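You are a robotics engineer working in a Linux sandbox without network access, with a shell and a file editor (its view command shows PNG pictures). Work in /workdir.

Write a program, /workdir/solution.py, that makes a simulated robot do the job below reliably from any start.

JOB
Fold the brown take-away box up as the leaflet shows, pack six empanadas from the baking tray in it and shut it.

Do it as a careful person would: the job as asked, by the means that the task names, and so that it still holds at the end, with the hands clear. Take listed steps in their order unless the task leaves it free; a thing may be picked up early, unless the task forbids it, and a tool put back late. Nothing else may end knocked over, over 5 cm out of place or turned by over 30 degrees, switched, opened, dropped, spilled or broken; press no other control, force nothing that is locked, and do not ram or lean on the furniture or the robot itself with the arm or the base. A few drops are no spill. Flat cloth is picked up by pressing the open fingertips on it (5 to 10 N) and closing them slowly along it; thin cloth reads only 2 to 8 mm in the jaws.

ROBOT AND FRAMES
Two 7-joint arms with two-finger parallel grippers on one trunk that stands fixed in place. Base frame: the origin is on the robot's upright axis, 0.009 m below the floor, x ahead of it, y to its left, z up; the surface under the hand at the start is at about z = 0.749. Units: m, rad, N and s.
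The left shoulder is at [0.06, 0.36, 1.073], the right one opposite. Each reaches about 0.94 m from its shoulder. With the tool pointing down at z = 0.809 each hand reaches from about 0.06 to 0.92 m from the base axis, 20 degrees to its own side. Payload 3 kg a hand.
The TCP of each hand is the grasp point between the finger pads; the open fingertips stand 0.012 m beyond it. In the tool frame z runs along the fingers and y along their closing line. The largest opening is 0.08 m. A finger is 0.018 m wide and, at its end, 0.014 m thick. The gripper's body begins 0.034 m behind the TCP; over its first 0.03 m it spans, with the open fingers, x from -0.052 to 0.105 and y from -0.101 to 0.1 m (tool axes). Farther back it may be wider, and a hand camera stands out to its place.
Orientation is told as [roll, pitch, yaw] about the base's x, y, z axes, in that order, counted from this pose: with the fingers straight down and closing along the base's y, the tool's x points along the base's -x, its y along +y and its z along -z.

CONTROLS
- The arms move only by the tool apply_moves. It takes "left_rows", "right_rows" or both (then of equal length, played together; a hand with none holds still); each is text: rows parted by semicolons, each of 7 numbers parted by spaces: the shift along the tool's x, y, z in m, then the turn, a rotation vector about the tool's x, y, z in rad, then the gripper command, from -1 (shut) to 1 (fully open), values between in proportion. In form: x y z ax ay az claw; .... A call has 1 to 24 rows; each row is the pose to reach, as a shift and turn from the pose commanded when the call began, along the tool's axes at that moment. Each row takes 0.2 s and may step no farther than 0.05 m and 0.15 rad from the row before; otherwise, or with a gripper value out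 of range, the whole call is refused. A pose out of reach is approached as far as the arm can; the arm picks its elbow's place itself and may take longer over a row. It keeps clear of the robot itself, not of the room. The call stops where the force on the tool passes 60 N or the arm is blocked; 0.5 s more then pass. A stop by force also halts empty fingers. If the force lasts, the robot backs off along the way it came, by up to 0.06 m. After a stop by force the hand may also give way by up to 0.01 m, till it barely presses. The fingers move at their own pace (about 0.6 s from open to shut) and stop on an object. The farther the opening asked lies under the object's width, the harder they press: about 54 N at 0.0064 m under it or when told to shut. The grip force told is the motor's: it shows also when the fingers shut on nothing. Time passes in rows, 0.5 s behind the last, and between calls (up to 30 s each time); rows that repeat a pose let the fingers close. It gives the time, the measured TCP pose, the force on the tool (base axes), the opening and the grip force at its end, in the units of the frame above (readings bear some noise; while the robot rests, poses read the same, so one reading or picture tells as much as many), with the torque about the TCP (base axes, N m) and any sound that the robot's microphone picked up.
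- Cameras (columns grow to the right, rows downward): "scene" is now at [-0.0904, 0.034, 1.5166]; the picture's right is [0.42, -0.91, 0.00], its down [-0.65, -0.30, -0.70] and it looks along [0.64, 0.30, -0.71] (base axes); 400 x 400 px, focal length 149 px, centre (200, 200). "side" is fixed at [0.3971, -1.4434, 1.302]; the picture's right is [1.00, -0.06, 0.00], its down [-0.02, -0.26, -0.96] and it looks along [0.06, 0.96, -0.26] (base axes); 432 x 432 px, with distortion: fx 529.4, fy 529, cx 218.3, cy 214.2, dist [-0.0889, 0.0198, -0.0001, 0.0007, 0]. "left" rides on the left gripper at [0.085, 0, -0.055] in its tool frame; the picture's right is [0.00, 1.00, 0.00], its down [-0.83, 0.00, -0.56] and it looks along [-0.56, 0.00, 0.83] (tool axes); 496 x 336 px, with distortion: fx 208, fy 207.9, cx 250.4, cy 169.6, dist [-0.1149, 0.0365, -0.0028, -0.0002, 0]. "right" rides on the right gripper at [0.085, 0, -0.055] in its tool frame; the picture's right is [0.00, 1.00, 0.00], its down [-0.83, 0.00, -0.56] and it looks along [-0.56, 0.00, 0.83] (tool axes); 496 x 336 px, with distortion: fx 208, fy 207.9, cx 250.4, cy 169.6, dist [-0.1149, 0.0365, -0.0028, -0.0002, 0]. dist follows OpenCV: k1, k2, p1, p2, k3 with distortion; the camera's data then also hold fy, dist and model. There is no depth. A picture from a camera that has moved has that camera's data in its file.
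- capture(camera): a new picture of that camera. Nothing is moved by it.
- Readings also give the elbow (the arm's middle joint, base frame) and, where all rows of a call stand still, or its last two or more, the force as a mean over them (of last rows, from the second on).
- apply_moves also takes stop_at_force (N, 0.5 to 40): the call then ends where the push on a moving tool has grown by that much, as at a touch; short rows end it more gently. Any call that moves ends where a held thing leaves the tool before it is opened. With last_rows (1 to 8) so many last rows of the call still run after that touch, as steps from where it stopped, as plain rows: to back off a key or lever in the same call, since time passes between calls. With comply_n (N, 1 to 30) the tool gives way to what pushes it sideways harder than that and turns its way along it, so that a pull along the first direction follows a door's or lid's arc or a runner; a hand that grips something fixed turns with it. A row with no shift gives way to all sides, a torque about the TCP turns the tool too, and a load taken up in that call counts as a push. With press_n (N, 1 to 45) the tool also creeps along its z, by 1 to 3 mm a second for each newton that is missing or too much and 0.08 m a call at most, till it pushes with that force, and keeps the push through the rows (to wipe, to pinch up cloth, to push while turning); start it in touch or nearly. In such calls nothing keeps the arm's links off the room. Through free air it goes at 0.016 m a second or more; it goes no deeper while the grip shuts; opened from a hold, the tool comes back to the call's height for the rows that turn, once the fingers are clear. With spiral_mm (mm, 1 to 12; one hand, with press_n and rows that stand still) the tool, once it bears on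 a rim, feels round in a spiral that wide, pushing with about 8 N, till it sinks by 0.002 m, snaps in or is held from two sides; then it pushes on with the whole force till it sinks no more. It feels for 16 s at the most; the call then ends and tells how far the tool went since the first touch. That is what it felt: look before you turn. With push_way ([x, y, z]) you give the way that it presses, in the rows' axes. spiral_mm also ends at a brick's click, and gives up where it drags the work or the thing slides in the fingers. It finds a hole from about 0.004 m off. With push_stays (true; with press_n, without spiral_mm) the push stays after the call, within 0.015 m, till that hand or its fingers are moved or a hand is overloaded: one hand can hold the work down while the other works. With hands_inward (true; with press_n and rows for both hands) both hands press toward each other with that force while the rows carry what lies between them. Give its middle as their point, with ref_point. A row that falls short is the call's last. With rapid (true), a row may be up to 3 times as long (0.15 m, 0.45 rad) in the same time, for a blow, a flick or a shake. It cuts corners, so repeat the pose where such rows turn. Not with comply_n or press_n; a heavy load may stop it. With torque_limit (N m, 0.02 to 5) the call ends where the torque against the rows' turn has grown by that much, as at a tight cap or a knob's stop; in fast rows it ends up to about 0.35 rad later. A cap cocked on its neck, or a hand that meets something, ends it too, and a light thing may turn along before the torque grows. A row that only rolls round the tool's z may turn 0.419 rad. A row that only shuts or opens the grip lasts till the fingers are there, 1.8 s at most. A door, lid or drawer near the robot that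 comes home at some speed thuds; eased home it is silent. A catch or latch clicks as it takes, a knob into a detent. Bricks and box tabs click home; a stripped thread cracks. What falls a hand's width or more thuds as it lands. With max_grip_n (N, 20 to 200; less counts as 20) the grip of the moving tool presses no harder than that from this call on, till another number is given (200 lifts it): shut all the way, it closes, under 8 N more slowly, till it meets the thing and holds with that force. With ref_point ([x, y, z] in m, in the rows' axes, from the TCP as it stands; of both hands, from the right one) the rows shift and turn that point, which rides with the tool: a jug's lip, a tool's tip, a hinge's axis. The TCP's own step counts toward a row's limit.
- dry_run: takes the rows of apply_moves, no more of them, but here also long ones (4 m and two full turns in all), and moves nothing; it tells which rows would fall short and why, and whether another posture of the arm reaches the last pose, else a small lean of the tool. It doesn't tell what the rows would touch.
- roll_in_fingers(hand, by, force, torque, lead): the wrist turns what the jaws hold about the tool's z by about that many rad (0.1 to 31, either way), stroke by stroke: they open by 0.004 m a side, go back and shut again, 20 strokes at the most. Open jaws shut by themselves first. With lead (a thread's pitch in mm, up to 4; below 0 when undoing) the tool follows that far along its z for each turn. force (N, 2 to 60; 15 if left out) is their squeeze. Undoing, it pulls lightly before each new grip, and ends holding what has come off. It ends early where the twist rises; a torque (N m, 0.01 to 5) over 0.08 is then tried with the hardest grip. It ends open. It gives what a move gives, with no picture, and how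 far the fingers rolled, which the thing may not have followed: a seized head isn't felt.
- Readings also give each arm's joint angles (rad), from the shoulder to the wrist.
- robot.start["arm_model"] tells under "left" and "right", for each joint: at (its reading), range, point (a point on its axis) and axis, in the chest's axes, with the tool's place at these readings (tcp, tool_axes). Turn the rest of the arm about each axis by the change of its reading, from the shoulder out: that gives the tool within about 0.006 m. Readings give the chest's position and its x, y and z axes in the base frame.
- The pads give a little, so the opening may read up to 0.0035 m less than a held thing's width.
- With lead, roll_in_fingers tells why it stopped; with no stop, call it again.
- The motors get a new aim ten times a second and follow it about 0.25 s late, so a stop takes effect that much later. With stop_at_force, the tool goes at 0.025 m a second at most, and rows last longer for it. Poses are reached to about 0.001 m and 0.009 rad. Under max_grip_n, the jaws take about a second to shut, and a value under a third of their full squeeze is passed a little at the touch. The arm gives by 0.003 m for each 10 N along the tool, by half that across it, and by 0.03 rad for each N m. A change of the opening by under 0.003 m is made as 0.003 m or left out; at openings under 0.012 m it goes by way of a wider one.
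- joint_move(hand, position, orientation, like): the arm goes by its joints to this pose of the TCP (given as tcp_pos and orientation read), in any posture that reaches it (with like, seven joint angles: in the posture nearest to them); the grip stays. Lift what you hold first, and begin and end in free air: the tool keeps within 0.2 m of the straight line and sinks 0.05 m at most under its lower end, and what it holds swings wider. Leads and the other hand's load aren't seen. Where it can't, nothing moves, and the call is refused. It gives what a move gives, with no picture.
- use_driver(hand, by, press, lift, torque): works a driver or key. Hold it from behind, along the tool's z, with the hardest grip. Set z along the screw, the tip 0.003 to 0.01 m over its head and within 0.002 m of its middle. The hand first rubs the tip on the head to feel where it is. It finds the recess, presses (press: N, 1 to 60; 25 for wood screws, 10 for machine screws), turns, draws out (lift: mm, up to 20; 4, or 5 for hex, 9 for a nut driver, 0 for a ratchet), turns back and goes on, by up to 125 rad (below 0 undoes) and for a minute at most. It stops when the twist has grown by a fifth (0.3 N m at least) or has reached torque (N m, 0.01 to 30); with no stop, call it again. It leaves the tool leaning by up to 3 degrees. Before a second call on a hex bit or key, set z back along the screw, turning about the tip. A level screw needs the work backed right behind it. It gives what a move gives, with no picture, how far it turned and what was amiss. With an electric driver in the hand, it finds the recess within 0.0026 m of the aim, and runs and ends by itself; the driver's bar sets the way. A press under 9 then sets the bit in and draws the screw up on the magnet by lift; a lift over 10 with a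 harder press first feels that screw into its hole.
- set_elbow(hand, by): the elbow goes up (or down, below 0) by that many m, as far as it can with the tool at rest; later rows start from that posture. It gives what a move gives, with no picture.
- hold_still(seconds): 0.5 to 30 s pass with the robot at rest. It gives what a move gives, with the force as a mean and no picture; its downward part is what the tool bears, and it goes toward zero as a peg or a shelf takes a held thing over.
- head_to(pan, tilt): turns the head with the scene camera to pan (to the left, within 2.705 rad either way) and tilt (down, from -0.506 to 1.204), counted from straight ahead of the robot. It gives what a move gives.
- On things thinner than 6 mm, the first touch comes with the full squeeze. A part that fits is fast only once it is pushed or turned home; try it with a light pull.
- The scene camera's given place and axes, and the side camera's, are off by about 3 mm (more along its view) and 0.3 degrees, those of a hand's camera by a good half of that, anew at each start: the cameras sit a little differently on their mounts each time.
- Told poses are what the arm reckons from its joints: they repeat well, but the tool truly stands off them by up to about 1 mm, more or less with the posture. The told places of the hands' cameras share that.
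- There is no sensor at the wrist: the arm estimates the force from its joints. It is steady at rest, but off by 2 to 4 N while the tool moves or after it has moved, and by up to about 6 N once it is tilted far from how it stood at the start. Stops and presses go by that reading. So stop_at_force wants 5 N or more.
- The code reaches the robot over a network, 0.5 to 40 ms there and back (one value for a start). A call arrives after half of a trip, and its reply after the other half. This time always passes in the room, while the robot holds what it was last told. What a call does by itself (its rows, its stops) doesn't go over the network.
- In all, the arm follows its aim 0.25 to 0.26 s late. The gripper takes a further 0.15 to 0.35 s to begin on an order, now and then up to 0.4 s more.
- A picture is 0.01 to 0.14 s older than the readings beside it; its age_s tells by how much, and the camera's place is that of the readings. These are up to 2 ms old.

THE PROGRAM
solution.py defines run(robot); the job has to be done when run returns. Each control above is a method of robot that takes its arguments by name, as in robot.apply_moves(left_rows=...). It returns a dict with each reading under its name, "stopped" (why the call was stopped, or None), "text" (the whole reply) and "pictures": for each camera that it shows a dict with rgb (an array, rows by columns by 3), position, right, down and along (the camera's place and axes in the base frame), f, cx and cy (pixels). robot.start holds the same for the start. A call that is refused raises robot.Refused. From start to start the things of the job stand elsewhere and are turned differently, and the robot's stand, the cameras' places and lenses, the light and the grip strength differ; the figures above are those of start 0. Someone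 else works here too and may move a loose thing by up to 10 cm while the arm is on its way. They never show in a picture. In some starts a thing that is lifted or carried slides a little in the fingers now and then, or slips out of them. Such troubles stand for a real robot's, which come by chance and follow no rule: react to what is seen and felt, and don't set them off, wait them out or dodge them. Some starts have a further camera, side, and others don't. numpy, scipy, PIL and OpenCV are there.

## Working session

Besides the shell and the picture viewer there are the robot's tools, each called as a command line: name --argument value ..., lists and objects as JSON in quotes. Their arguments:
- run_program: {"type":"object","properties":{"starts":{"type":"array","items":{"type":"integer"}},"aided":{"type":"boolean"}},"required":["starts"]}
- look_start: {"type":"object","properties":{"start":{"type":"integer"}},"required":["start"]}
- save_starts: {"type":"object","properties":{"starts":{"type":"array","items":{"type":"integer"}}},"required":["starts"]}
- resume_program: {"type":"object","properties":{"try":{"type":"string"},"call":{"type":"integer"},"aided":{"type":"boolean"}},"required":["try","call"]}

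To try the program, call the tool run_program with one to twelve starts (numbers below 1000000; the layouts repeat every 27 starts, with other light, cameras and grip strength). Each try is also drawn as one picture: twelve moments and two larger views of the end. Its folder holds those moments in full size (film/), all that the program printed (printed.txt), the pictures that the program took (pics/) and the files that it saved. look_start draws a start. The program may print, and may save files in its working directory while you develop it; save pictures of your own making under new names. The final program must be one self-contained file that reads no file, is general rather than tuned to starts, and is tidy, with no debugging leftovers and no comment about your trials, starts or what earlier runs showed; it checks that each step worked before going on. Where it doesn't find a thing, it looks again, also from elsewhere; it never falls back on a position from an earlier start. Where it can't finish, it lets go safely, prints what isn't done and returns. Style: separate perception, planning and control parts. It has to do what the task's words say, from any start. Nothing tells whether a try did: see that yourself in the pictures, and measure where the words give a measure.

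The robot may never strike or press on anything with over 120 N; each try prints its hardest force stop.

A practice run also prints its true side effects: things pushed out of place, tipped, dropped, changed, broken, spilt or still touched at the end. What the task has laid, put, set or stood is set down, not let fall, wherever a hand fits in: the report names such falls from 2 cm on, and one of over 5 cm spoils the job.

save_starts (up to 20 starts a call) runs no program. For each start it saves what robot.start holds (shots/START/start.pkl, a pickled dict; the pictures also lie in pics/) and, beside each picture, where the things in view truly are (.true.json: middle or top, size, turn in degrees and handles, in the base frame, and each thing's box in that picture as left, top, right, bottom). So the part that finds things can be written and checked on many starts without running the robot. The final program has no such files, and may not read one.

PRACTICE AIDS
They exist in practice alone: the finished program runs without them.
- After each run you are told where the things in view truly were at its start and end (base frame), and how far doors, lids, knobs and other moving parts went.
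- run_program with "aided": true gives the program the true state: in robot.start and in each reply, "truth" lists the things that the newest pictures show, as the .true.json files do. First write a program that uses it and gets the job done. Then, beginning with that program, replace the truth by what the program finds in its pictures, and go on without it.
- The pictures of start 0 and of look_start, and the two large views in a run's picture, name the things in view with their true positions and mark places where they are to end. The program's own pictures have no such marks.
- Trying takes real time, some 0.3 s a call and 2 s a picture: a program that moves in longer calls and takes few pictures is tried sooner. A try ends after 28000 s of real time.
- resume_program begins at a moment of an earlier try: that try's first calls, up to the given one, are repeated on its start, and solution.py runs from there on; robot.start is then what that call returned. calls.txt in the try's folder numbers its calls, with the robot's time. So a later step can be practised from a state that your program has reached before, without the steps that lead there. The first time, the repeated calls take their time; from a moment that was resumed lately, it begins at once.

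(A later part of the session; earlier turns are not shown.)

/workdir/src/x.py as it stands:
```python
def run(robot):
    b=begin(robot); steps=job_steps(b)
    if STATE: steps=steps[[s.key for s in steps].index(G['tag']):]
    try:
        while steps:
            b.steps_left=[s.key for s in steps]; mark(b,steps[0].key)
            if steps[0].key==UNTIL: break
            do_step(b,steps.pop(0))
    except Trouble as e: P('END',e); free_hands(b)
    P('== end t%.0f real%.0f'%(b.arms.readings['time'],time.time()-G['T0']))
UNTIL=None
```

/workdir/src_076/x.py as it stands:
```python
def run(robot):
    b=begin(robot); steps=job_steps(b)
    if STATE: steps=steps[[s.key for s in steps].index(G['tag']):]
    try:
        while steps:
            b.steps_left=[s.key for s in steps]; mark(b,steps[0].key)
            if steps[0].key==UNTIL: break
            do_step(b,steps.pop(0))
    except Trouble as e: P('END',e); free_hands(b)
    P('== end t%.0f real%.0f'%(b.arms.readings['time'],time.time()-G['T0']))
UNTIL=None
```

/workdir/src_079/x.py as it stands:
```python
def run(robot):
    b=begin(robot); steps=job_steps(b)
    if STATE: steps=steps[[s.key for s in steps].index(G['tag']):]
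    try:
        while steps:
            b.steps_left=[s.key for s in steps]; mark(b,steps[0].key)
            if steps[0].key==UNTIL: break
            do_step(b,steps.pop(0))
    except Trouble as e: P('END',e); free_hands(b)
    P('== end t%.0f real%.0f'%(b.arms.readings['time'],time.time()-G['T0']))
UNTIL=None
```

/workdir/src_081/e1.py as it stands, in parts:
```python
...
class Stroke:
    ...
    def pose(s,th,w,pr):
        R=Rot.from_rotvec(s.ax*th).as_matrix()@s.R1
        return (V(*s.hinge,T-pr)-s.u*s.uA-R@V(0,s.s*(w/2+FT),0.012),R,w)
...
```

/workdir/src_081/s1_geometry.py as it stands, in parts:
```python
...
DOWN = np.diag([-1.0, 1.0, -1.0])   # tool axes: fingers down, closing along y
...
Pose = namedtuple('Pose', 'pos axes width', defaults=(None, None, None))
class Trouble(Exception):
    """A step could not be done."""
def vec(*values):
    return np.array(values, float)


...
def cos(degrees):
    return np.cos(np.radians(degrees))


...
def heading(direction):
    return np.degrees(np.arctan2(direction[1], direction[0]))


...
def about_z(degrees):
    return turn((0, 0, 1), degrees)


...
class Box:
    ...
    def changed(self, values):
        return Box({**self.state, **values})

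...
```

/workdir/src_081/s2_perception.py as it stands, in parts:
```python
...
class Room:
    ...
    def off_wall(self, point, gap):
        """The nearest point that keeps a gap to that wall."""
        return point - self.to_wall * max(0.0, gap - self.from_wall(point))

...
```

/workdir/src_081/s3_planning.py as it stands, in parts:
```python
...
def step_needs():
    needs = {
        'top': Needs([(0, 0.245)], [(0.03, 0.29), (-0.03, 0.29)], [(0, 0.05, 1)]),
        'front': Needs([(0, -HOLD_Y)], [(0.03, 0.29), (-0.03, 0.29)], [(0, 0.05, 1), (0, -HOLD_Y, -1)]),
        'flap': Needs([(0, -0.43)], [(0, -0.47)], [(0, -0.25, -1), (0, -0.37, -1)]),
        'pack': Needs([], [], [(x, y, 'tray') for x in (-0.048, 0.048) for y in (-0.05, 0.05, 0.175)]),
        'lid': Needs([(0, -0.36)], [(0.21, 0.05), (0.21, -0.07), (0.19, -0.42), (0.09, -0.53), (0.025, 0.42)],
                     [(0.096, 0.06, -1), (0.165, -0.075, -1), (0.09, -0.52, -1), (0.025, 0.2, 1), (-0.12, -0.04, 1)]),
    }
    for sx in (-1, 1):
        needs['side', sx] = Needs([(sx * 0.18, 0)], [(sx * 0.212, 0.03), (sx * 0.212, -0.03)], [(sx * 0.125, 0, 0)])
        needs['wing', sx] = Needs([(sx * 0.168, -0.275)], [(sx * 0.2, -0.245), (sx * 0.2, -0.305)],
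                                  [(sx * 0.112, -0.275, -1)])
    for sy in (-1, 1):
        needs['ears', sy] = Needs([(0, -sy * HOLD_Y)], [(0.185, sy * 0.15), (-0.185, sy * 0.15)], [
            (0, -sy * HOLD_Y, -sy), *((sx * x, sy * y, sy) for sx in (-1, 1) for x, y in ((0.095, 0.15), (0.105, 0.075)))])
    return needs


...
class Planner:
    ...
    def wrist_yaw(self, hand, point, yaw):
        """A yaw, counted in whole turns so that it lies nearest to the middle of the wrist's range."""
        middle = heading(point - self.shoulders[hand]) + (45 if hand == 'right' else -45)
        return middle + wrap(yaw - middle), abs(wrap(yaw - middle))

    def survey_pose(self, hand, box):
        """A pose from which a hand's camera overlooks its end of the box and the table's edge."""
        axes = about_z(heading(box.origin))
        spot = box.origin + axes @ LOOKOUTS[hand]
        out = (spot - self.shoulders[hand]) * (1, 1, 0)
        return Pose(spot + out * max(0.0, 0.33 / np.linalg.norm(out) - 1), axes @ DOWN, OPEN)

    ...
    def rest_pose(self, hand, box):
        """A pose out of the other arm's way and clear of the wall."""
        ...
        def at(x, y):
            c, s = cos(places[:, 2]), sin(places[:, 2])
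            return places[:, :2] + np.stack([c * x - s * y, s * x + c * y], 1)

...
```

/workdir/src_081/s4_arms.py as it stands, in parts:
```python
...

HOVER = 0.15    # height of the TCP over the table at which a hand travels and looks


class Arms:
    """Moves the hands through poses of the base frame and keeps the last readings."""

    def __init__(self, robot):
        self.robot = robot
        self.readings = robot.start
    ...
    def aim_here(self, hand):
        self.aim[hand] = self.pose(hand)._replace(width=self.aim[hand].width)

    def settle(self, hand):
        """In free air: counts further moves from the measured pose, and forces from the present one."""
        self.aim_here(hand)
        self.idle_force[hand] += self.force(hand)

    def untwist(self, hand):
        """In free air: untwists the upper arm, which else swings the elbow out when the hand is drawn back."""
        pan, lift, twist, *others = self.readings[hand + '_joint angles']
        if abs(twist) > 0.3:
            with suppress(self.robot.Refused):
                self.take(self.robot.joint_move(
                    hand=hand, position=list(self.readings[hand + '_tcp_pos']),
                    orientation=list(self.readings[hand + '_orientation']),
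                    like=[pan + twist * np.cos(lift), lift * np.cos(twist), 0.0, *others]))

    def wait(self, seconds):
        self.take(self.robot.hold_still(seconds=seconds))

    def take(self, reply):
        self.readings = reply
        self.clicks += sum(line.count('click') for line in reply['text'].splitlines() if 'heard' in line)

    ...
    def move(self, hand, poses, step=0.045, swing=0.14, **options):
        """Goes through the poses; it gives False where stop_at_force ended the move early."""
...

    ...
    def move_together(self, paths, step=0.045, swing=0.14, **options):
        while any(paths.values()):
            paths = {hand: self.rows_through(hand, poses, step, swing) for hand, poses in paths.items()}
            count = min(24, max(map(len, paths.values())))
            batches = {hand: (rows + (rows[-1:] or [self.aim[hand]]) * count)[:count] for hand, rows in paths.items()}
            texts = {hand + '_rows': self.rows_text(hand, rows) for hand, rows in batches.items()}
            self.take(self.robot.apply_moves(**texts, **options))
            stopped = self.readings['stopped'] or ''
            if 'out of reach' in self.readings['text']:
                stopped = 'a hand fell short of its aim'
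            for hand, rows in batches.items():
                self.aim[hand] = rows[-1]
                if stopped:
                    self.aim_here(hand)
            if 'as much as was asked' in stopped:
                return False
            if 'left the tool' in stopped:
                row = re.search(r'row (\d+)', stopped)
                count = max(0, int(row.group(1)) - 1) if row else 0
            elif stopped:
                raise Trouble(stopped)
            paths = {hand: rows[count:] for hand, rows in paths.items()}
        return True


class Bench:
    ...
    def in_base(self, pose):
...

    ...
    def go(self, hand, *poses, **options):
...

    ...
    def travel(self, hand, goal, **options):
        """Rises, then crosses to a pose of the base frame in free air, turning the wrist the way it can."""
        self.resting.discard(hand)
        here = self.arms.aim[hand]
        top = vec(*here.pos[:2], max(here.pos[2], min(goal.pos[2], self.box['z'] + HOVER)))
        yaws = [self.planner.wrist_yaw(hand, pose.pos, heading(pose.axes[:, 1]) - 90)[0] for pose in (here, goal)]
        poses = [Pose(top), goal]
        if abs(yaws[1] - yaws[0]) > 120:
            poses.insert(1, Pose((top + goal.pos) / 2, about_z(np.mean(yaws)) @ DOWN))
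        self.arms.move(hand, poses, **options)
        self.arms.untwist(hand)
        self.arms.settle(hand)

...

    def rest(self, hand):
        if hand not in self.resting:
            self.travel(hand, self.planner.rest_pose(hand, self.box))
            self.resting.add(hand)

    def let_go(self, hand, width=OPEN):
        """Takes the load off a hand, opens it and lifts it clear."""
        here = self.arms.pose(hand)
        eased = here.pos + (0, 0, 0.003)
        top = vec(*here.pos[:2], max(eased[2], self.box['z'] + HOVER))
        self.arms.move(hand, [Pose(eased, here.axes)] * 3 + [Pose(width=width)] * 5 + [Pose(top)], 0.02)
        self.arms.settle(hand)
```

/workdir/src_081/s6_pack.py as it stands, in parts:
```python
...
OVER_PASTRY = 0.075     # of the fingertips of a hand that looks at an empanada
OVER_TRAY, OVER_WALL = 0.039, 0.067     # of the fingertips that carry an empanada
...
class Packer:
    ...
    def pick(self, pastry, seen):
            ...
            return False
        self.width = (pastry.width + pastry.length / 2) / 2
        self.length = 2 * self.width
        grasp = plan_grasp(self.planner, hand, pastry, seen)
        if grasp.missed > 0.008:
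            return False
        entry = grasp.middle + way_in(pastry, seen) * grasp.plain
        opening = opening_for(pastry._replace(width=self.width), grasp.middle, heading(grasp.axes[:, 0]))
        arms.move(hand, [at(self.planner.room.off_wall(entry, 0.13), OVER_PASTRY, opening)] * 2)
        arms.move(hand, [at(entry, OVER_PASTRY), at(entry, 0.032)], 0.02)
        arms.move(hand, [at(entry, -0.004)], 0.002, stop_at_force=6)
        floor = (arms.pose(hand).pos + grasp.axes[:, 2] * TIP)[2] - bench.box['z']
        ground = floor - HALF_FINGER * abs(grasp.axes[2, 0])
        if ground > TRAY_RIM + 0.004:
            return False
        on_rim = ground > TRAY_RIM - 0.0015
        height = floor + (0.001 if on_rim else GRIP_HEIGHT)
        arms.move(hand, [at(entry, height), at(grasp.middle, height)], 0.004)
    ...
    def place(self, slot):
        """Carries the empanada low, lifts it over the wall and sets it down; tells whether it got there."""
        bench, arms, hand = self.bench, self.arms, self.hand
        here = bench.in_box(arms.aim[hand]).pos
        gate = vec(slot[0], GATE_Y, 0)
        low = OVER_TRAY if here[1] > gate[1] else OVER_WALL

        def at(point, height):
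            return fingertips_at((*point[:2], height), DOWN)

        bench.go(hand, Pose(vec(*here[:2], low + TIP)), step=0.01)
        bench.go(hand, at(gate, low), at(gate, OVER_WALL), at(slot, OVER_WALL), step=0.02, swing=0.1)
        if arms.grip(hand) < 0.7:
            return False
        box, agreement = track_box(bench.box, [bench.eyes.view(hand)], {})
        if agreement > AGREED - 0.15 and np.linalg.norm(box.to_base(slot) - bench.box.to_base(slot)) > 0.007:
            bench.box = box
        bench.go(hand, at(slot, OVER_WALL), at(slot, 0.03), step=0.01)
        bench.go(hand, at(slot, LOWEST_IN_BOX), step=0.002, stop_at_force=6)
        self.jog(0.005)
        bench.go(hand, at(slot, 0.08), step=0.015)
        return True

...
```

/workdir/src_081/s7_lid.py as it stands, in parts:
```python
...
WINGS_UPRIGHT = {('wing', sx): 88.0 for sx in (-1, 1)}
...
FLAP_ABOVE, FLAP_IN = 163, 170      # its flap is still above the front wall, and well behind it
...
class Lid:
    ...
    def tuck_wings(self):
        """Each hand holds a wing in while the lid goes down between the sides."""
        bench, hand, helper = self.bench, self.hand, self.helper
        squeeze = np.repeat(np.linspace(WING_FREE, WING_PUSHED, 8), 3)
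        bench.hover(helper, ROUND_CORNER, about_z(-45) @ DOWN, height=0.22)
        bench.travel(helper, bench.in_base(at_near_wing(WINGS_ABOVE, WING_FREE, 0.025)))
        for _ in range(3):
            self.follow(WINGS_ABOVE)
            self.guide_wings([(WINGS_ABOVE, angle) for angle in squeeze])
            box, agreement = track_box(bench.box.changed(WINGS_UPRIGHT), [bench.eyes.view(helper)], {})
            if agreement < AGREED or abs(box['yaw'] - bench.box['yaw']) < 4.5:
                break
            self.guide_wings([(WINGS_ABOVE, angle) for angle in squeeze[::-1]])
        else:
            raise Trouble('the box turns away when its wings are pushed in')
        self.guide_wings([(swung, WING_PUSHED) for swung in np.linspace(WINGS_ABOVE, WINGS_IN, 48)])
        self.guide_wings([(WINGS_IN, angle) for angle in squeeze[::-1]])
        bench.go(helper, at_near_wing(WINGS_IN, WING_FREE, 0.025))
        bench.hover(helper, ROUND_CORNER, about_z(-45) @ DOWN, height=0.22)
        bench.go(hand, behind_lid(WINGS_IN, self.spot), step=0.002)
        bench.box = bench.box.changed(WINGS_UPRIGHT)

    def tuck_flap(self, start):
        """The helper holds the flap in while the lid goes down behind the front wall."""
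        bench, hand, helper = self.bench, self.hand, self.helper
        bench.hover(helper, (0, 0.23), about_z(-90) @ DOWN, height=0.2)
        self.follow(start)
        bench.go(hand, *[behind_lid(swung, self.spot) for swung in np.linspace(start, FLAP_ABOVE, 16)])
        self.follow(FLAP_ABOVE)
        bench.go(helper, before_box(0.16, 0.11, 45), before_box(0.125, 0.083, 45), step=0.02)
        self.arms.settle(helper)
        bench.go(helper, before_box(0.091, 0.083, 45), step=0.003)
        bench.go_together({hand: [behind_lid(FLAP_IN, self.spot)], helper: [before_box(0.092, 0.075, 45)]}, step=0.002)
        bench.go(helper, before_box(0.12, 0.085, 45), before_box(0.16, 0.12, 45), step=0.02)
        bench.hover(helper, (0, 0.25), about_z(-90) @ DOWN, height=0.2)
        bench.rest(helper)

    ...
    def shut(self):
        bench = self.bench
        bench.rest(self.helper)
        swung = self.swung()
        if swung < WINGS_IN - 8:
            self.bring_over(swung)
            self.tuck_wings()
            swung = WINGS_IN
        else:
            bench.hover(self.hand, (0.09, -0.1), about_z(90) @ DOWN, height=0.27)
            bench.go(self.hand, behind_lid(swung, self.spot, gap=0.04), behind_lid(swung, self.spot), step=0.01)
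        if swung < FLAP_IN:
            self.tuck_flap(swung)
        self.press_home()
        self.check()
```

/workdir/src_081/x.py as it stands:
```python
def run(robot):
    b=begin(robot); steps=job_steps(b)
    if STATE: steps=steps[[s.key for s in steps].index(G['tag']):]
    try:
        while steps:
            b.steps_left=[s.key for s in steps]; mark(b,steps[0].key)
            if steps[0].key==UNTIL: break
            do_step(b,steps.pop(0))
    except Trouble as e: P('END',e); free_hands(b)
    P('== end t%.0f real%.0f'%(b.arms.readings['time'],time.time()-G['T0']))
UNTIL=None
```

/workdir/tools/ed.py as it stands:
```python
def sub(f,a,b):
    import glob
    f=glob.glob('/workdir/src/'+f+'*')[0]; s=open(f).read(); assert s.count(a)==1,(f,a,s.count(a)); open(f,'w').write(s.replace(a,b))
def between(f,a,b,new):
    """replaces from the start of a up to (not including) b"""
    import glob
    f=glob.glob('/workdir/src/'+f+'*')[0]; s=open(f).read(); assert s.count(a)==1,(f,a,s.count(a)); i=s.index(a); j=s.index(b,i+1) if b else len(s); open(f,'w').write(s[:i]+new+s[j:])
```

```bash
cd /workdir && cat src/s2_perception.py
```

```text
# ======================================================================
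# Perception
# ======================================================================

# Colours are told apart by their warmth: log(red / blue), counted from white.
TABLE_WARMTH, CARD_WARMTH, PASTRY_WARMTH = -0.13, 0.17, 0.72
BLEED = 0.4                               # pixels by which blur widens bright card
PAD_MIDDLE = vec(0.0002, 0.005, 0.0016)   # of a pad's picture, tool axes, y from its face
RIMS = {name: np.insert(along_outline(panel.outline, 0.006), 2, CARD / 2, axis=1)
        for name, panel in PANELS.items()}


def sample(image, pixels, outside=0.0):
    """Values of an image at pixel places that need not be whole."""
    return ndimage.map_coordinates(image, [pixels[..., 1] - 0.5, pixels[..., 0] - 0.5],
                                   order=1, cval=outside, output=np.float32)


def fill(mask, pixels):
    cv2.fillPoly(mask, [np.round((pixels - 0.5) * 8).astype(np.int32)], 1, shift=3)


class View:
    """A picture with its camera's geometry and the kind of each pixel."""

    def __init__(self, picture):
        self.rgb = cv2.GaussianBlur(picture['rgb'].astype(np.float32), (0, 0), 0.7)
        self.shape = self.rgb.shape[:2]
        self.position = np.array(picture['position'], float)
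        self.axes = np.array([picture[k] for k in ('right', 'down', 'along')], float)
        self.focal = vec(picture['f'], picture.get('fy', picture['f']))
        self.centre = vec(picture['cx'], picture['cy'])
        self.dist = np.array(picture.get('dist', np.zeros(5)), float)
        self.warmth = np.log((self.rgb[..., 0] + 4) / (self.rgb[..., 2] + 4))
        self.seen = np.ones(self.shape, bool)
        self.card = self.table = self.evidence = None

    def classify(self, white, solids):
        """Sorts the pixels, given white's warmth and the corners of what blocks the view."""
        hidden = np.zeros(self.shape, np.uint8)
        for corners in solids:
            if ((corners - self.position) @ self.axes[2]).min() > 0:
                fill(hidden, cv2.convexHull(self.project(corners).astype(np.float32))[:, 0])
        self.seen = hidden == 0
        self.warmth = self.warmth - white
        reddish = np.log((self.rgb[..., 0] + 4) / (self.rgb[..., 1] + 4)) > white / 2 - 0.06
        self.card = self.seen & reddish & (self.warmth > CARD_WARMTH)
        self.table = self.seen & (self.warmth < TABLE_WARMTH)
        self.evidence = np.where(self.card, 1.0, np.where(self.table, -1.0, -0.4)) * self.seen

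    def project(self, points):
        local = (np.asarray(points, float) - self.position) @ self.axes.T
        flat = local[..., :2] / np.maximum(local[..., 2:], 0.01)
        x, y = np.clip(flat[..., 0], -2, 2), np.clip(flat[..., 1], -2, 2)
        k1, k2, p1, p2, k3 = self.dist
        r2 = np.minimum(x * x + y * y, 3.2)
        radial = 1 + r2 * (k1 + r2 * (k2 + r2 * k3))
        skew = np.stack([2 * p1 * x * y + p2 * (r2 + 2 * x * x), p1 * (r2 + 2 * y * y) + 2 * p2 * x * y], -1)
        return (flat * radial[..., None] + skew) * self.focal + self.centre

    def rays(self, pixels):
        flat = ((np.asarray(pixels, float) - self.centre) / self.focal).reshape(-1, 1, 2)
        flat = cv2.undistortPoints(flat, np.eye(3), self.dist)[:, 0]
        return np.insert(flat, 2, 1.0, axis=1) @ self.axes

    def on_level(self, pixels, z):
        rays = self.rays(pixels)
        return self.position + rays * ((z - self.position[2]) / rays[:, 2:])

    def near(self, image, point, radius):
        """The median of an image round the place where a point shows."""
        u, v = self.project(point).astype(int)
        return float(np.median(image[v - radius:v + radius, u - radius:u + radius]))


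class Grid:
    """Square cells on a level plane of the base frame."""

    def __init__(self, middle, half, cell):
        self.cell = cell
        self.corner = np.asarray(middle[:2]) - half
        steps = (np.arange(int(2 * half / cell)) + 0.5) * cell
        x, y = np.meshgrid(self.corner[0] + steps, self.corner[1] + steps)
        self.points = np.dstack([x, y, np.full_like(x, middle[2])])

    def cells(self, points):
        return (np.asarray(points)[..., :2] - self.corner) / self.cell

    def gather(self, view, image):
        return sample(image.astype(np.float32), view.project(self.points))


def block(pose, xs, ys, zs):
    return pose.pos + np.array([(x, y, z) for x in xs for y in ys for z in zs]) @ pose.axes.T


def finger_solids(pose):
    half = pose.width / 2
    return [np.vstack([block(pose, (-0.012, 0.012), (s * (half - 0.003), s * (half + 0.017)), (TIP + 0.003,)),
                       block(pose, (-0.013, 0.013), (s * (half - 0.003), s * (half + 0.031)), (-0.036,))])
            for s in (-1, 1)]


def hand_solids(pose):
    """Convex pieces, as their corners, that cover a hand."""
    return finger_solids(pose) + [block(pose, (-0.055, 0.032), (-0.106, 0.106), (-0.032, -0.06))]


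def arm_solids(pose):
    """The same for a hand with its camera and wrist."""
    return hand_solids(pose) + [block(pose, (-0.055, 0.035), (-0.106, 0.106), (-0.06, -0.11)),
                                block(pose, (0.0, 0.11), (-0.025, 0.025), (-0.03, -0.11)),
                                block(pose, (-0.07, 0.07), (-0.07, 0.07), (-0.11, -0.27))]


def mount_error(view, pose):
    """How far a hand's camera sits off its told place, in tool axes, by its two black pads."""
    brightness = view.rgb.max(2)
    pixels, areas = [], []
    for s in (-1, 1):
        pad = pose.pos + pose.axes @ (PAD_MIDDLE * (1, s, 1) + (0, s * pose.width / 2, 0))
        dark = view.near(brightness, pad, 8)
        light = view.near(brightness, finger_shaft(pose, s), 4)
        blobs, _ = ndimage.label(ndimage.binary_opening(brightness < dark + 0.35 * (light - dark), np.ones((7, 7))))
        u, v = view.project(pad).astype(int)
        rows, columns = np.nonzero(blobs == blobs[v, u])
        pixels.append((columns.mean() + 0.5, rows.mean() + 0.5))
        areas.append(len(rows))
    rays = view.rays(pixels) @ pose.axes
    if max(areas) > 1.08 * min(areas) or rays[1, 1] - rays[0, 1] < 0.1:
        return None
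    depth = (pose.width + 2 * PAD_MIDDLE[1]) / (rays[1, 1] - rays[0, 1])
    error = PAD_MIDDLE * (1, 0, 1) - depth * rays.mean(0) - (view.position - pose.pos) @ pose.axes
    return error if np.linalg.norm(error) < 0.01 else None


def finger_shaft(pose, side):
    return pose.pos + pose.axes @ vec(0.003, side * (pose.width / 2 + 0.012), -0.016)


def rims(box):
    """The rim points of each panel, and its normal, in the base frame."""
    return {name: (box.to_base(RIMS[name] @ axes.T + shift), box.axes @ axes[:, 2])
            for name, (axes, shift) in box.folds().items()}


def silhouette(view, panel_rims):
    mask = np.zeros(view.shape, np.uint8)
    for points, _ in panel_rims.values():
        fill(mask, view.project(points))
    return mask


def likeness(box, views):
    """Pixels of card that the box explains, less those that it covers wrongly."""
    panel_rims = rims(box)
    return sum(view.evidence[silhouette(view, panel_rims) > 0].sum() for view in views)


def edge_on(view, panel_rims):
    """The pixels round those panels that show so narrow that their foot can't be told from their top."""
    narrow = {name: (points, normal) for name, (points, normal) in panel_rims.items()
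              if abs((view.position - points[0]) @ normal) < 0.22 * (view.position - points[0])[2]}
    return cv2.dilate(silhouette(view, narrow), np.ones((9, 9)))


def outline_offsets(view, panel_rims, reach):
    """Searches across the box's expected outline for the card's true edge.

    For each rim point it gives the outward direction in the picture, how many pixels out
    the edge lies, whether one was found, and whether the point is on the visible outline.
    """
    mask = silhouette(view, panel_rims)
    pixels, normals = [], []
    for points, normal in panel_rims.values():
        here = view.project(points)
        along = np.roll(here, -1, 0) - np.roll(here, 1, 0)
        out = along[:, ::-1] * (1, -1) / (np.linalg.norm(along, axis=1, keepdims=True) + 1e-9)
        out *= np.round(sample(mask, here - 2.5 * out) - sample(mask, here + 2.5 * out))[:, None]
        thickness = np.abs(((view.project(points + normal * CARD / 2) - here) * out).sum(1, keepdims=True))
        pixels.append(here + out * thickness)
        normals.append(out)
    pixels, normals = np.vstack(pixels), np.vstack(normals)
    steps = np.arange(-reach - 3, reach + 3.1, 0.5)
    lines = pixels[:, None] + steps[:, None] * normals[:, None]
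    shown = normals.any(1) & (sample(view.seen, lines[:, np.abs(steps) < 5]).min(1) > 0.99)
    heights = np.vstack([points for points, _ in panel_rims.values()])[:, 2]
    shown &= (heights > heights.min() + 0.01) | (sample(edge_on(view, panel_rims), pixels) == 0)
    warmth = np.minimum(sample(view.warmth, lines), 0.5)
    rows = np.arange(len(lines))[:, None]
    drop = ndimage.correlate1d(sample(view.evidence, lines), np.repeat([1, 0, -1], [6, 1, 6]) / 6, axis=1)
    best = 6 + np.argmax((drop - 0.5 * np.abs(steps) / reach)[:, 6:-6], 1)[:, None]
    edge = warmth[rows, best + np.arange(-6, 7)]
    inside, outside = edge[:, :2].mean(1, keepdims=True), edge[:, -2:].mean(1, keepdims=True)
    share = np.clip((edge - outside) / np.maximum(inside - outside, 0.05), 0, 1)
    offsets = steps[best[:, 0]] + (share.sum(1) - 6.5) * 0.5 - BLEED
    found = shown & (drop[rows, best][:, 0] > 0.9)
    return normals, offsets, found, shown


def fit_box(prior, views, spreads):
    """Fits the box's outline to the pictures.

    spreads tells which values may change and by about how much. It gives the box
    and the share of its visible outline on which an edge of card then lies.
    """
    names = list(spreads)
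    spread = np.array([spreads[name] for name in names], float)
    box, agreement = prior, 0.0
    for reach in (16, 16, 12, 8, 6, 4, 4, 3):
        panel_rims = rims(box)
        points = [np.vstack([p for p, _ in moved.values()]) for moved in [panel_rims] + [
            rims(box.changed({name: box[name] + 0.01 * spreads[name]})) for name in names]]
        slopes, offsets, visible = [], [], 1
        for view in views:
            normals, offset, found, shown = outline_offsets(view, panel_rims, reach)
            across = (view.project(np.array(points)[:, found]) * normals[found]).sum(2)
            slopes.append((across[1:] - across[0]).T / 0.01)
            offsets.append(offset[found])
            visible += shown.sum()
        slopes, offsets = np.vstack(slopes), np.concatenate(offsets)
        back = np.array([prior[name] - box[name] for name in names]) / spread
        step = np.zeros(len(names))
        for _ in range(4):
            weight = 0.2 / (1 + ((offsets - slopes @ step) / (reach / 3)) ** 2)
            step = np.linalg.solve(slopes.T * weight @ slopes + np.eye(len(names)),
                                   slopes.T @ (weight * offsets) + back)
        box = box.changed({name: box[name] + change for name, change in zip(names, step * spread)})
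        agreement = (np.abs(offsets - slopes @ step) < 2.5).sum() / max(visible, 40)
    return box, agreement


def search_box(box, views, half, turns):
    """Slides and turns the box's picture over the table till it covers the card best."""
    grid = Grid(box.origin, half + 0.5, 0.005)
    evidence = sum(grid.gather(view, view.evidence) for view in views)
    patch = Grid(box.origin, 0.5, grid.cell)
    best = (-np.inf, box)
    for change in turns:
        turned = box.changed({'yaw': box['yaw'] + change})
        shape = np.zeros(patch.points.shape[:2], np.uint8)
        for points, _ in rims(turned).values():
            fill(shape, patch.cells(points))
        _, score, _, place = cv2.minMaxLoc(cv2.matchTemplate(evidence, shape.astype(np.float32), cv2.TM_CCORR))
        if score > best[0]:
            x, y = box.origin[:2] + np.array(place) * grid.cell - half
            best = (score, turned.changed({'x': x, 'y': y}))
    return best[1]


def signed_distance(mask, cell):
    """How far each cell is from the mask; below zero inside it."""
    if not mask.any():
        return np.ones(mask.shape, np.float32)
    return ((ndimage.distance_transform_edt(~mask) - ndimage.distance_transform_edt(mask)) * cell).astype(np.float32)


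def large_parts(mask, cells):
    labels, count = ndimage.label(mask)
    return [labels == k for k in 1 + np.flatnonzero(np.bincount(labels.ravel(), minlength=count + 1)[1:] >= cells)]


class Room:
    """The table's top and what stands on it, as seen from above."""

    def __init__(self, views, box):
        self.grid = grid = Grid(box.origin, 0.9, 0.005)
        weights = [grid.gather(view, view.seen) / np.linalg.norm(grid.points - view.position, axis=2) ** 4
                   for view in views]

        def share(images):
            return sum(w * grid.gather(view, image) for w, view, image in zip(weights, views, images)) / (
                sum(weights) + 1e-9)

        bare = ndimage.binary_opening(share([view.table for view in views]) > 0.4)
        rows, columns = np.nonzero(sum(large_parts(bare, 0.03 / grid.cell ** 2), np.zeros(bare.shape)))
        if not len(rows):
            raise Trouble('the table is not seen')
        middle, size, angle = cv2.minAreaRect(grid.points[rows, columns, :2].astype(np.float32))
        self.middle, self.half, self.axes = vec(*middle), vec(*size) / 2, about_z(angle)[:2, :2]
        covered = bare.astype(np.uint8)
        for points, _ in rims(box).values():
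            fill(covered, grid.cells(points))
        things = ndimage.binary_opening((covered == 0) & (self.on_table(grid.points) > 0.03), np.ones((7, 7)))
        pastry = share([view.warmth > PASTRY_WARMTH for view in views]) > 0.5
        parts = large_parts(things, 0.005 / grid.cell ** 2)
        trays = [part for part in parts if pastry[part].mean() > 0.1 and part.sum() * grid.cell ** 2 < 0.12]
        if not trays:
            raise Trouble('the baking tray is not seen')
        tray = max(trays, key=lambda part: pastry[part].sum())
        middle, size, angle = cv2.minAreaRect(grid.points[tray][:, :2].astype(np.float32))
        with_rim = np.zeros_like(covered)
        fill(with_rim, grid.cells(cv2.boxPoints((middle, np.add(size, 0.002), angle))))
        self.tray = vec(*middle, box['z'])
        self.tray_distance = signed_distance(with_rim > 0, grid.cell)
        self.tall_distance = signed_distance((sum(parts) > 0) & ~tray, grid.cell)

    @property
    def to_wall(self):
        lengthwise = self.axes[:, np.argmax(self.half)]
        return vec(*lengthwise, 0) * np.sign((self.tray[:2] - self.middle) @ lengthwise)

    def on_table(self, points):
        """How far points lie inside the table's edges."""
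        return (self.half - np.abs((points[..., :2] - self.middle) @ self.axes)).min(-1)

    def from_wall(self, points):
        """How far points are from the wall in which the table ends beyond the tray."""
        return self.half.max() - (points[..., :2] - self.middle) @ self.to_wall[:2]

    def off_wall(self, point, gap):
        """The nearest point that keeps a gap to that wall."""
        return point - self.to_wall * max(0.0, gap - self.from_wall(point))

    def from_tray(self, points):
        return sample(self.tray_distance, self.grid.cells(points), 1.0)

    def from_tall(self, points):
        """How far points are from the leaflet and any other thing of unknown height."""
        return sample(self.tall_distance, self.grid.cells(points), 1.0)


class Eyes:
    """Takes pictures and keeps each camera's white and mounting."""

    def __init__(self, robot, arms):
        self.robot, self.arms = robot, arms
        self.whites = {hand: [] for hand in HANDS}
        self.mounts = {hand: [] for hand in HANDS}

    def view(self, camera):
        view = View(self.robot.capture(camera=camera)['pictures'][camera])
        poses = {hand: self.arms.pose(hand) for hand in HANDS}
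        if camera not in HANDS:
            view.classify(np.median(view.warmth), arm_solids(poses['left']) + arm_solids(poses['right']))
            return view
        pose = poses[camera]
        if pose.width > OPEN - 0.004 or not self.whites[camera]:
            self.whites[camera] += [view.near(view.warmth, finger_shaft(pose, s), 5) for s in (-1, 1)]
            error = mount_error(view, pose)
            self.mounts[camera] += [] if error is None else [error]
        if self.mounts[camera]:
            view.position += pose.axes @ np.median(self.mounts[camera], 0)
        view.classify(np.median(self.whites[camera][:4]), hand_solids(pose) + arm_solids(poses[OTHER[camera]]))
        return view


POSE_SPREADS = {'x': 0.02, 'y': 0.02, 'yaw': 5.0}
AGREED = 0.7    # share of the outline that a good fit explains


def find_blank(views, level):
    """The flat blank's rough place anywhere in front of the robot."""
    return search_box(Box({'x': 0.55, 'y': 0.0, 'z': level, 'yaw': 0.0}), views, 0.7, range(-180, 180, 4))


def search_creases(box, views, unsure):
    """Tries the angles of the creases that may have moved; it gives the box that covers the card best."""
    def score(option):
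        return likeness(option, views) - 2 * sum(abs(option[name] - box[name]) for name in unsure)

    angles = [np.arange(low, high + 1, 5.0 * len(unsure) - 2) for low, high in unsure.values()]
    return max((box.changed(dict(zip(unsure, option))) for option in product(*angles)), key=score)


def track_box(box, views, unsure):
    """Finds the box again near where it was; unsure gives the range of each crease that may have moved."""
    springy = [name for name in PANELS if box[name] and name not in box['locked']]
    spreads = {**POSE_SPREADS, **dict.fromkeys(springy, 3.0), **dict.fromkeys(unsure, 8.0)}
    best = (box, 0.0)
    for half in (0.0, 0.15):
        guess = search_box(best[0], views, half, range(-36, 37, 4)) if half else search_creases(box, views, unsure)
        guess, _ = fit_box(guess, views, POSE_SPREADS)
        best = max(best, fit_box(search_creases(guess, views, unsure), views, spreads), key=lambda result: result[1])
        if best[1] > AGREED + 0.1:
            break
    box, agreement = best
    if unsure:      # a camera that is a little off must not pass for a raised flap
        levelled, _ = fit_box(box, views, {**spreads, 'z': 0.004})
        box = box.changed({name: levelled[name] for name in unsure})
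    return box, agreement


Pastry = namedtuple('Pastry', 'middle yaw length width')
PASTRY_RIM = 0.0115     # height over the table at which an empanada is widest


def from_pastry(pastry, points):
    """About how far points lie outside an empanada's oval, seen from above."""
    local = (np.asarray(points)[..., :2] - pastry.middle[:2]) @ about_z(pastry.yaw)[:2, :2] + 1e-9
    half = vec(pastry.length, pastry.width) / 2
    radius = np.linalg.norm(local / half, axis=-1)
    return radius * (radius - 1) / np.linalg.norm(local / half ** 2, axis=-1)


def match_ovals(grid, evidence):
    """Explains the evidence for pastry on a grid with ovals, the best fitting first."""
    patch = Grid(np.zeros(3), 22.6 * grid.cell, grid.cell).points
    ovals = [Pastry(np.zeros(3), yaw, 0.09, 0.045) for yaw in range(0, 180, 10)]
    kernels = []
    for oval in ovals:
        gap = from_pastry(oval, patch)
        inside, ring = gap < -0.001, (gap > 0.003) & (gap < 0.011)
        kernels.append((inside / inside.sum() - 0.5 * ring / ring.sum()).astype(np.float32))
    found, evidence = [], evidence.copy()
    while len(found) < 12:
        scores = np.array([cv2.filter2D(evidence, -1, kernel) for kernel in kernels])
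        k, row, column = np.unravel_index(scores.argmax(), scores.shape)
        if scores[k, row, column] < 0.8:
            break
        found.append(ovals[k]._replace(middle=grid.points[row, column]))
        evidence[from_pastry(found[-1], grid.points) < 0] = -1
    return found


def measure_pastry(view, mask, level):
    """The place and size of an empanada from its pixels."""
    contours = cv2.findContours(mask.astype(np.uint8), cv2.RETR_EXTERNAL, cv2.CHAIN_APPROX_NONE)[0]
    outline = view.on_level(max(contours, key=cv2.contourArea)[:, 0] + 0.5, level)
    moments = cv2.moments(1000 * outline[:, :2].astype(np.float32))
    yaw = heading((moments['mu20'] - moments['mu02'], 2 * moments['mu11'])) / 2
    local = outline @ about_z(yaw)
    return Pastry(about_z(yaw) @ (local.min(0) + local.max(0)) / 2, yaw, *np.ptp(local, axis=0)[:2])


def pastry_pixels(view, box):
    """Pastry is warmer than the card behind it, and upright card is warmer than flat card."""
    panel_rims = rims(box)
    upright = {name: rim for name, rim in panel_rims.items() if abs(rim[1][2]) < 0.7}
    on_card, on_wall = (cv2.dilate(silhouette(view, part), np.ones((7, 7))) > 0 for part in (panel_rims, upright))
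    floor = view.warmth[view.card & (silhouette(view, {'floor': panel_rims['floor']}) > 0) & ~on_wall]
    card = np.percentile(floor, 25) if len(floor) > 4000 else 0.47
    least = np.select([on_wall, on_card], [card + 0.38, card + 0.22], 0.45)
    return ndimage.binary_opening(view.seen & (view.warmth > least))


def find_pastries(view, box):
    """The empanadas that a picture shows, in the box or outside it."""
    mask = pastry_pixels(view, box)
    level = box['z'] + PASTRY_RIM
    grid = Grid(view.on_level(view.centre, level)[0], 0.33, 0.003)
    steep = np.linalg.norm(grid.points - view.position, axis=2) < 2.3 * (view.position[2] - level)
    ovals = match_ovals(grid, grid.gather(view, np.where(mask, 1.0, -1.0) * view.seen) * steep)
    if not ovals:
        return []
    points = view.on_level(np.stack([columns, rows], 1) + 0.5, level)
    gaps = np.array([from_pastry(oval, points) for oval in ovals])
    owners = np.full(view.shape, -1)
    owners[rows, columns] = np.where(gaps.min(0) < 0.012, gaps.argmin(0), -1)
    return [measure_pastry(view, owners == k, level) for k in range(len(ovals))
            if np.percentile(view.warmth[owners == k], 75) > PASTRY_WARMTH]
```

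```bash
cd /workdir && cat > /tmp/e.py <<'E'
exec(open('/workdir/tools/ed.py').read())
sub('s3',"""                     [(0.096, 0.06, -1), (0.165, -0.075, -1), (0.09, -0.52, -1), (0.025, 0.2, 1), (-0.12, -0.04, 1)]),""",
"""                     [(0.096, 0.06, -1), (0.165, -0.075, -1), (0.09, -0.52, -1),
                      (0.025, 0.2, 1), (-0.12, -0.04, 1), (-0.205, 0.085, 1)]),""")
sub('s3','''    def survey_pose(self''','''    def turning_way(self, hand, start, goal):
        """The poses that lead from a start to a goal with the wrist turning the way it can."""
        yaws = [self.wrist_yaw(hand, pose.pos, heading(pose.axes[:, 1]) - 90)[0] for pose in (start, goal)]
        if abs(yaws[1] - yaws[0]) < 120:
            return [goal]
        return [Pose((start.pos + goal.pos) / 2, about_z(np.mean(yaws)) @ DOWN), goal]

    def survey_pose(self''')
between('s4','    def untwist(','    def wait(','''    def move_by_joints(self, hand, pose, posture):
        """In free air: goes to a pose with the arm's joints as near as they can be to a posture."""
        orientation = Rotation.from_matrix(pose.axes @ DOWN).as_euler('xyz')
        try:
            self.take(self.robot.joint_move(hand=hand, position=pose.pos.tolist(), orientation=orientation.tolist(),
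                                            like=list(map(float, posture))))
        except self.robot.Refused as refusal:
            raise Trouble(refusal) from refusal

    def untwist(self, hand):
        """In free air: untwists the upper arm, which else swings the elbow out when the hand is drawn back."""
        pan, lift, twist, *others = self.readings[hand + '_joint angles']
        if abs(twist) > 0.3:
            with suppress(Trouble):
                self.move_by_joints(hand, self.pose(hand), [pan + twist * np.cos(lift), lift * np.cos(twist), 0, *others])

''')
between('s4','        yaws = [self.planner.wrist_yaw(hand, pose.pos','        self.arms.untwist(hand)','''        self.arms.move(hand, [top, *self.planner.turning_way(hand, top, goal)], **options)
''')
sub('s4',"""        top = vec(*here.pos[:2], max(here.pos[2], min(goal.pos[2], self.box['z'] + HOVER)))""","""        top = here._replace(pos=vec(*here.pos[:2], max(here.pos[2], min(goal.pos[2], self.box['z'] + HOVER))))""")
between('s4','    def rest(self','    def let_go','''    def rest(self, hand):
        """Takes a hand out of the way; one that is stuck at a joint's end goes there by its joints."""
        if hand in self.resting:
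            return
        goal = self.planner.rest_pose(hand, self.box)
        try:
            self.travel(hand, goal)
        except FellShort:
            if self.arms.pose(hand).pos[2] < self.box['z'] + 0.1:
                raise
            self.arms.move_by_joints(hand, goal, EASY_POSTURE)
            self.arms.settle(hand)
        self.resting.add(hand)

''')
sub('s4',"""travels and looks

""","""travels and looks
EASY_POSTURE = (0.0, -0.3, 0.0, 2.5, 0.0, 0.9, -0.7)    # joint angles with the elbow up and the fingers down


class FellShort(Trouble):
    \"\"\"An arm could not get to a pose.\"\"\"

""")
between('s4',"            stopped = self.readings['stopped'] or ''","            if 'as much as was asked'","""            stopped, short = self.readings['stopped'] or '', 'out of reach' in self.readings['text']
            for hand, rows in batches.items():
                self.aim[hand] = rows[-1]
                if stopped or short:
                    self.aim_here(hand)
            if short:
                raise FellShort('a hand fell short of its aim')
""")
sub('s6',"""        arms.move(hand, [at(self.planner.room.off_wall(entry, 0.13), OVER_PASTRY, opening)] * 2)
        arms.move(hand, [at(entry, OVER_PASTRY), at(entry, 0.032)], 0.02)""","""        bench.travel(hand, at(self.planner.room.off_wall(entry, 0.13), OVER_PASTRY, opening))
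        arms.move(hand, [at(entry, OVER_PASTRY), at(entry, 0.032)], 0.02)""")
sub('s6',"""        bench.go(hand, at(gate, low), at(gate, OVER_WALL), at(slot, OVER_WALL), step=0.02, swing=0.1)""",
"""        way = [bench.in_base(pose) for pose in (at(gate, low), at(gate, OVER_WALL), at(slot, OVER_WALL))]
        arms.move(hand, self.planner.turning_way(hand, arms.aim[hand], way[0]) + way[1:], 0.02, 0.1)""")
sub('s7',"""        bench.box = bench.box.changed(WINGS_UPRIGHT)

    def tuck_flap""","""
    def tuck_flap""")
sub('s7',"""        if swung < FLAP_IN:""","""        bench.box = bench.box.changed(WINGS_UPRIGHT)
        if swung < FLAP_IN:""")
E
python /tmp/e.py && python tools/build.py src/x.py runs/081_start12 955 2>&1 | tail -3; cat tools/build.py
```

```text
    d=pickle.load(open('/workdir/runs/%s/state%04d.pkl'%(sys.argv[2],int(sys.argv[3])),'rb'))
                  ~~~~^^^^^^^^^^^^^^^^^^^^^^^^^^^^^^^^^^^^^^^^^^^^^^^^^^^^^^^^^^^^^^^^^^^^^^
FileNotFoundError: [Errno 2] No such file or directory: '/workdir/runs/runs/081_start12/state0955.pkl'
"""build.py [experiment.py [run call]] -> solution.py"""
import sys,glob,pickle,zlib,base64
s=''.join(open(f).read() for f in sorted(glob.glob('/workdir/src/s[0-9]_*.py')))
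if len(sys.argv)>1:
    st=None
    if len(sys.argv)>2:
        d=pickle.load(open('/workdir/runs/%s/state%04d.pkl'%(sys.argv[2],int(sys.argv[3])),'rb'))
        for k in ('tray_distance','tall_distance'): d['room'][k]=d['room'][k]<0
        st=base64.b85encode(zlib.compress(pickle.dumps((int(sys.argv[3]),d))))
    s+=open('/workdir/src/dev.py').read()+'STATE=%r\n'%st+open(sys.argv[1]).read()
compile(s,'solution.py','exec'); open('/workdir/solution.py','w').write(s)
```

```bash
cd /workdir && python tools/build.py src/x.py && df -h /workdir | tail -1 && du -sh runs
```

```text
/dev/vda        252G  4.2G   78G   6% /
2.6G	runs
```

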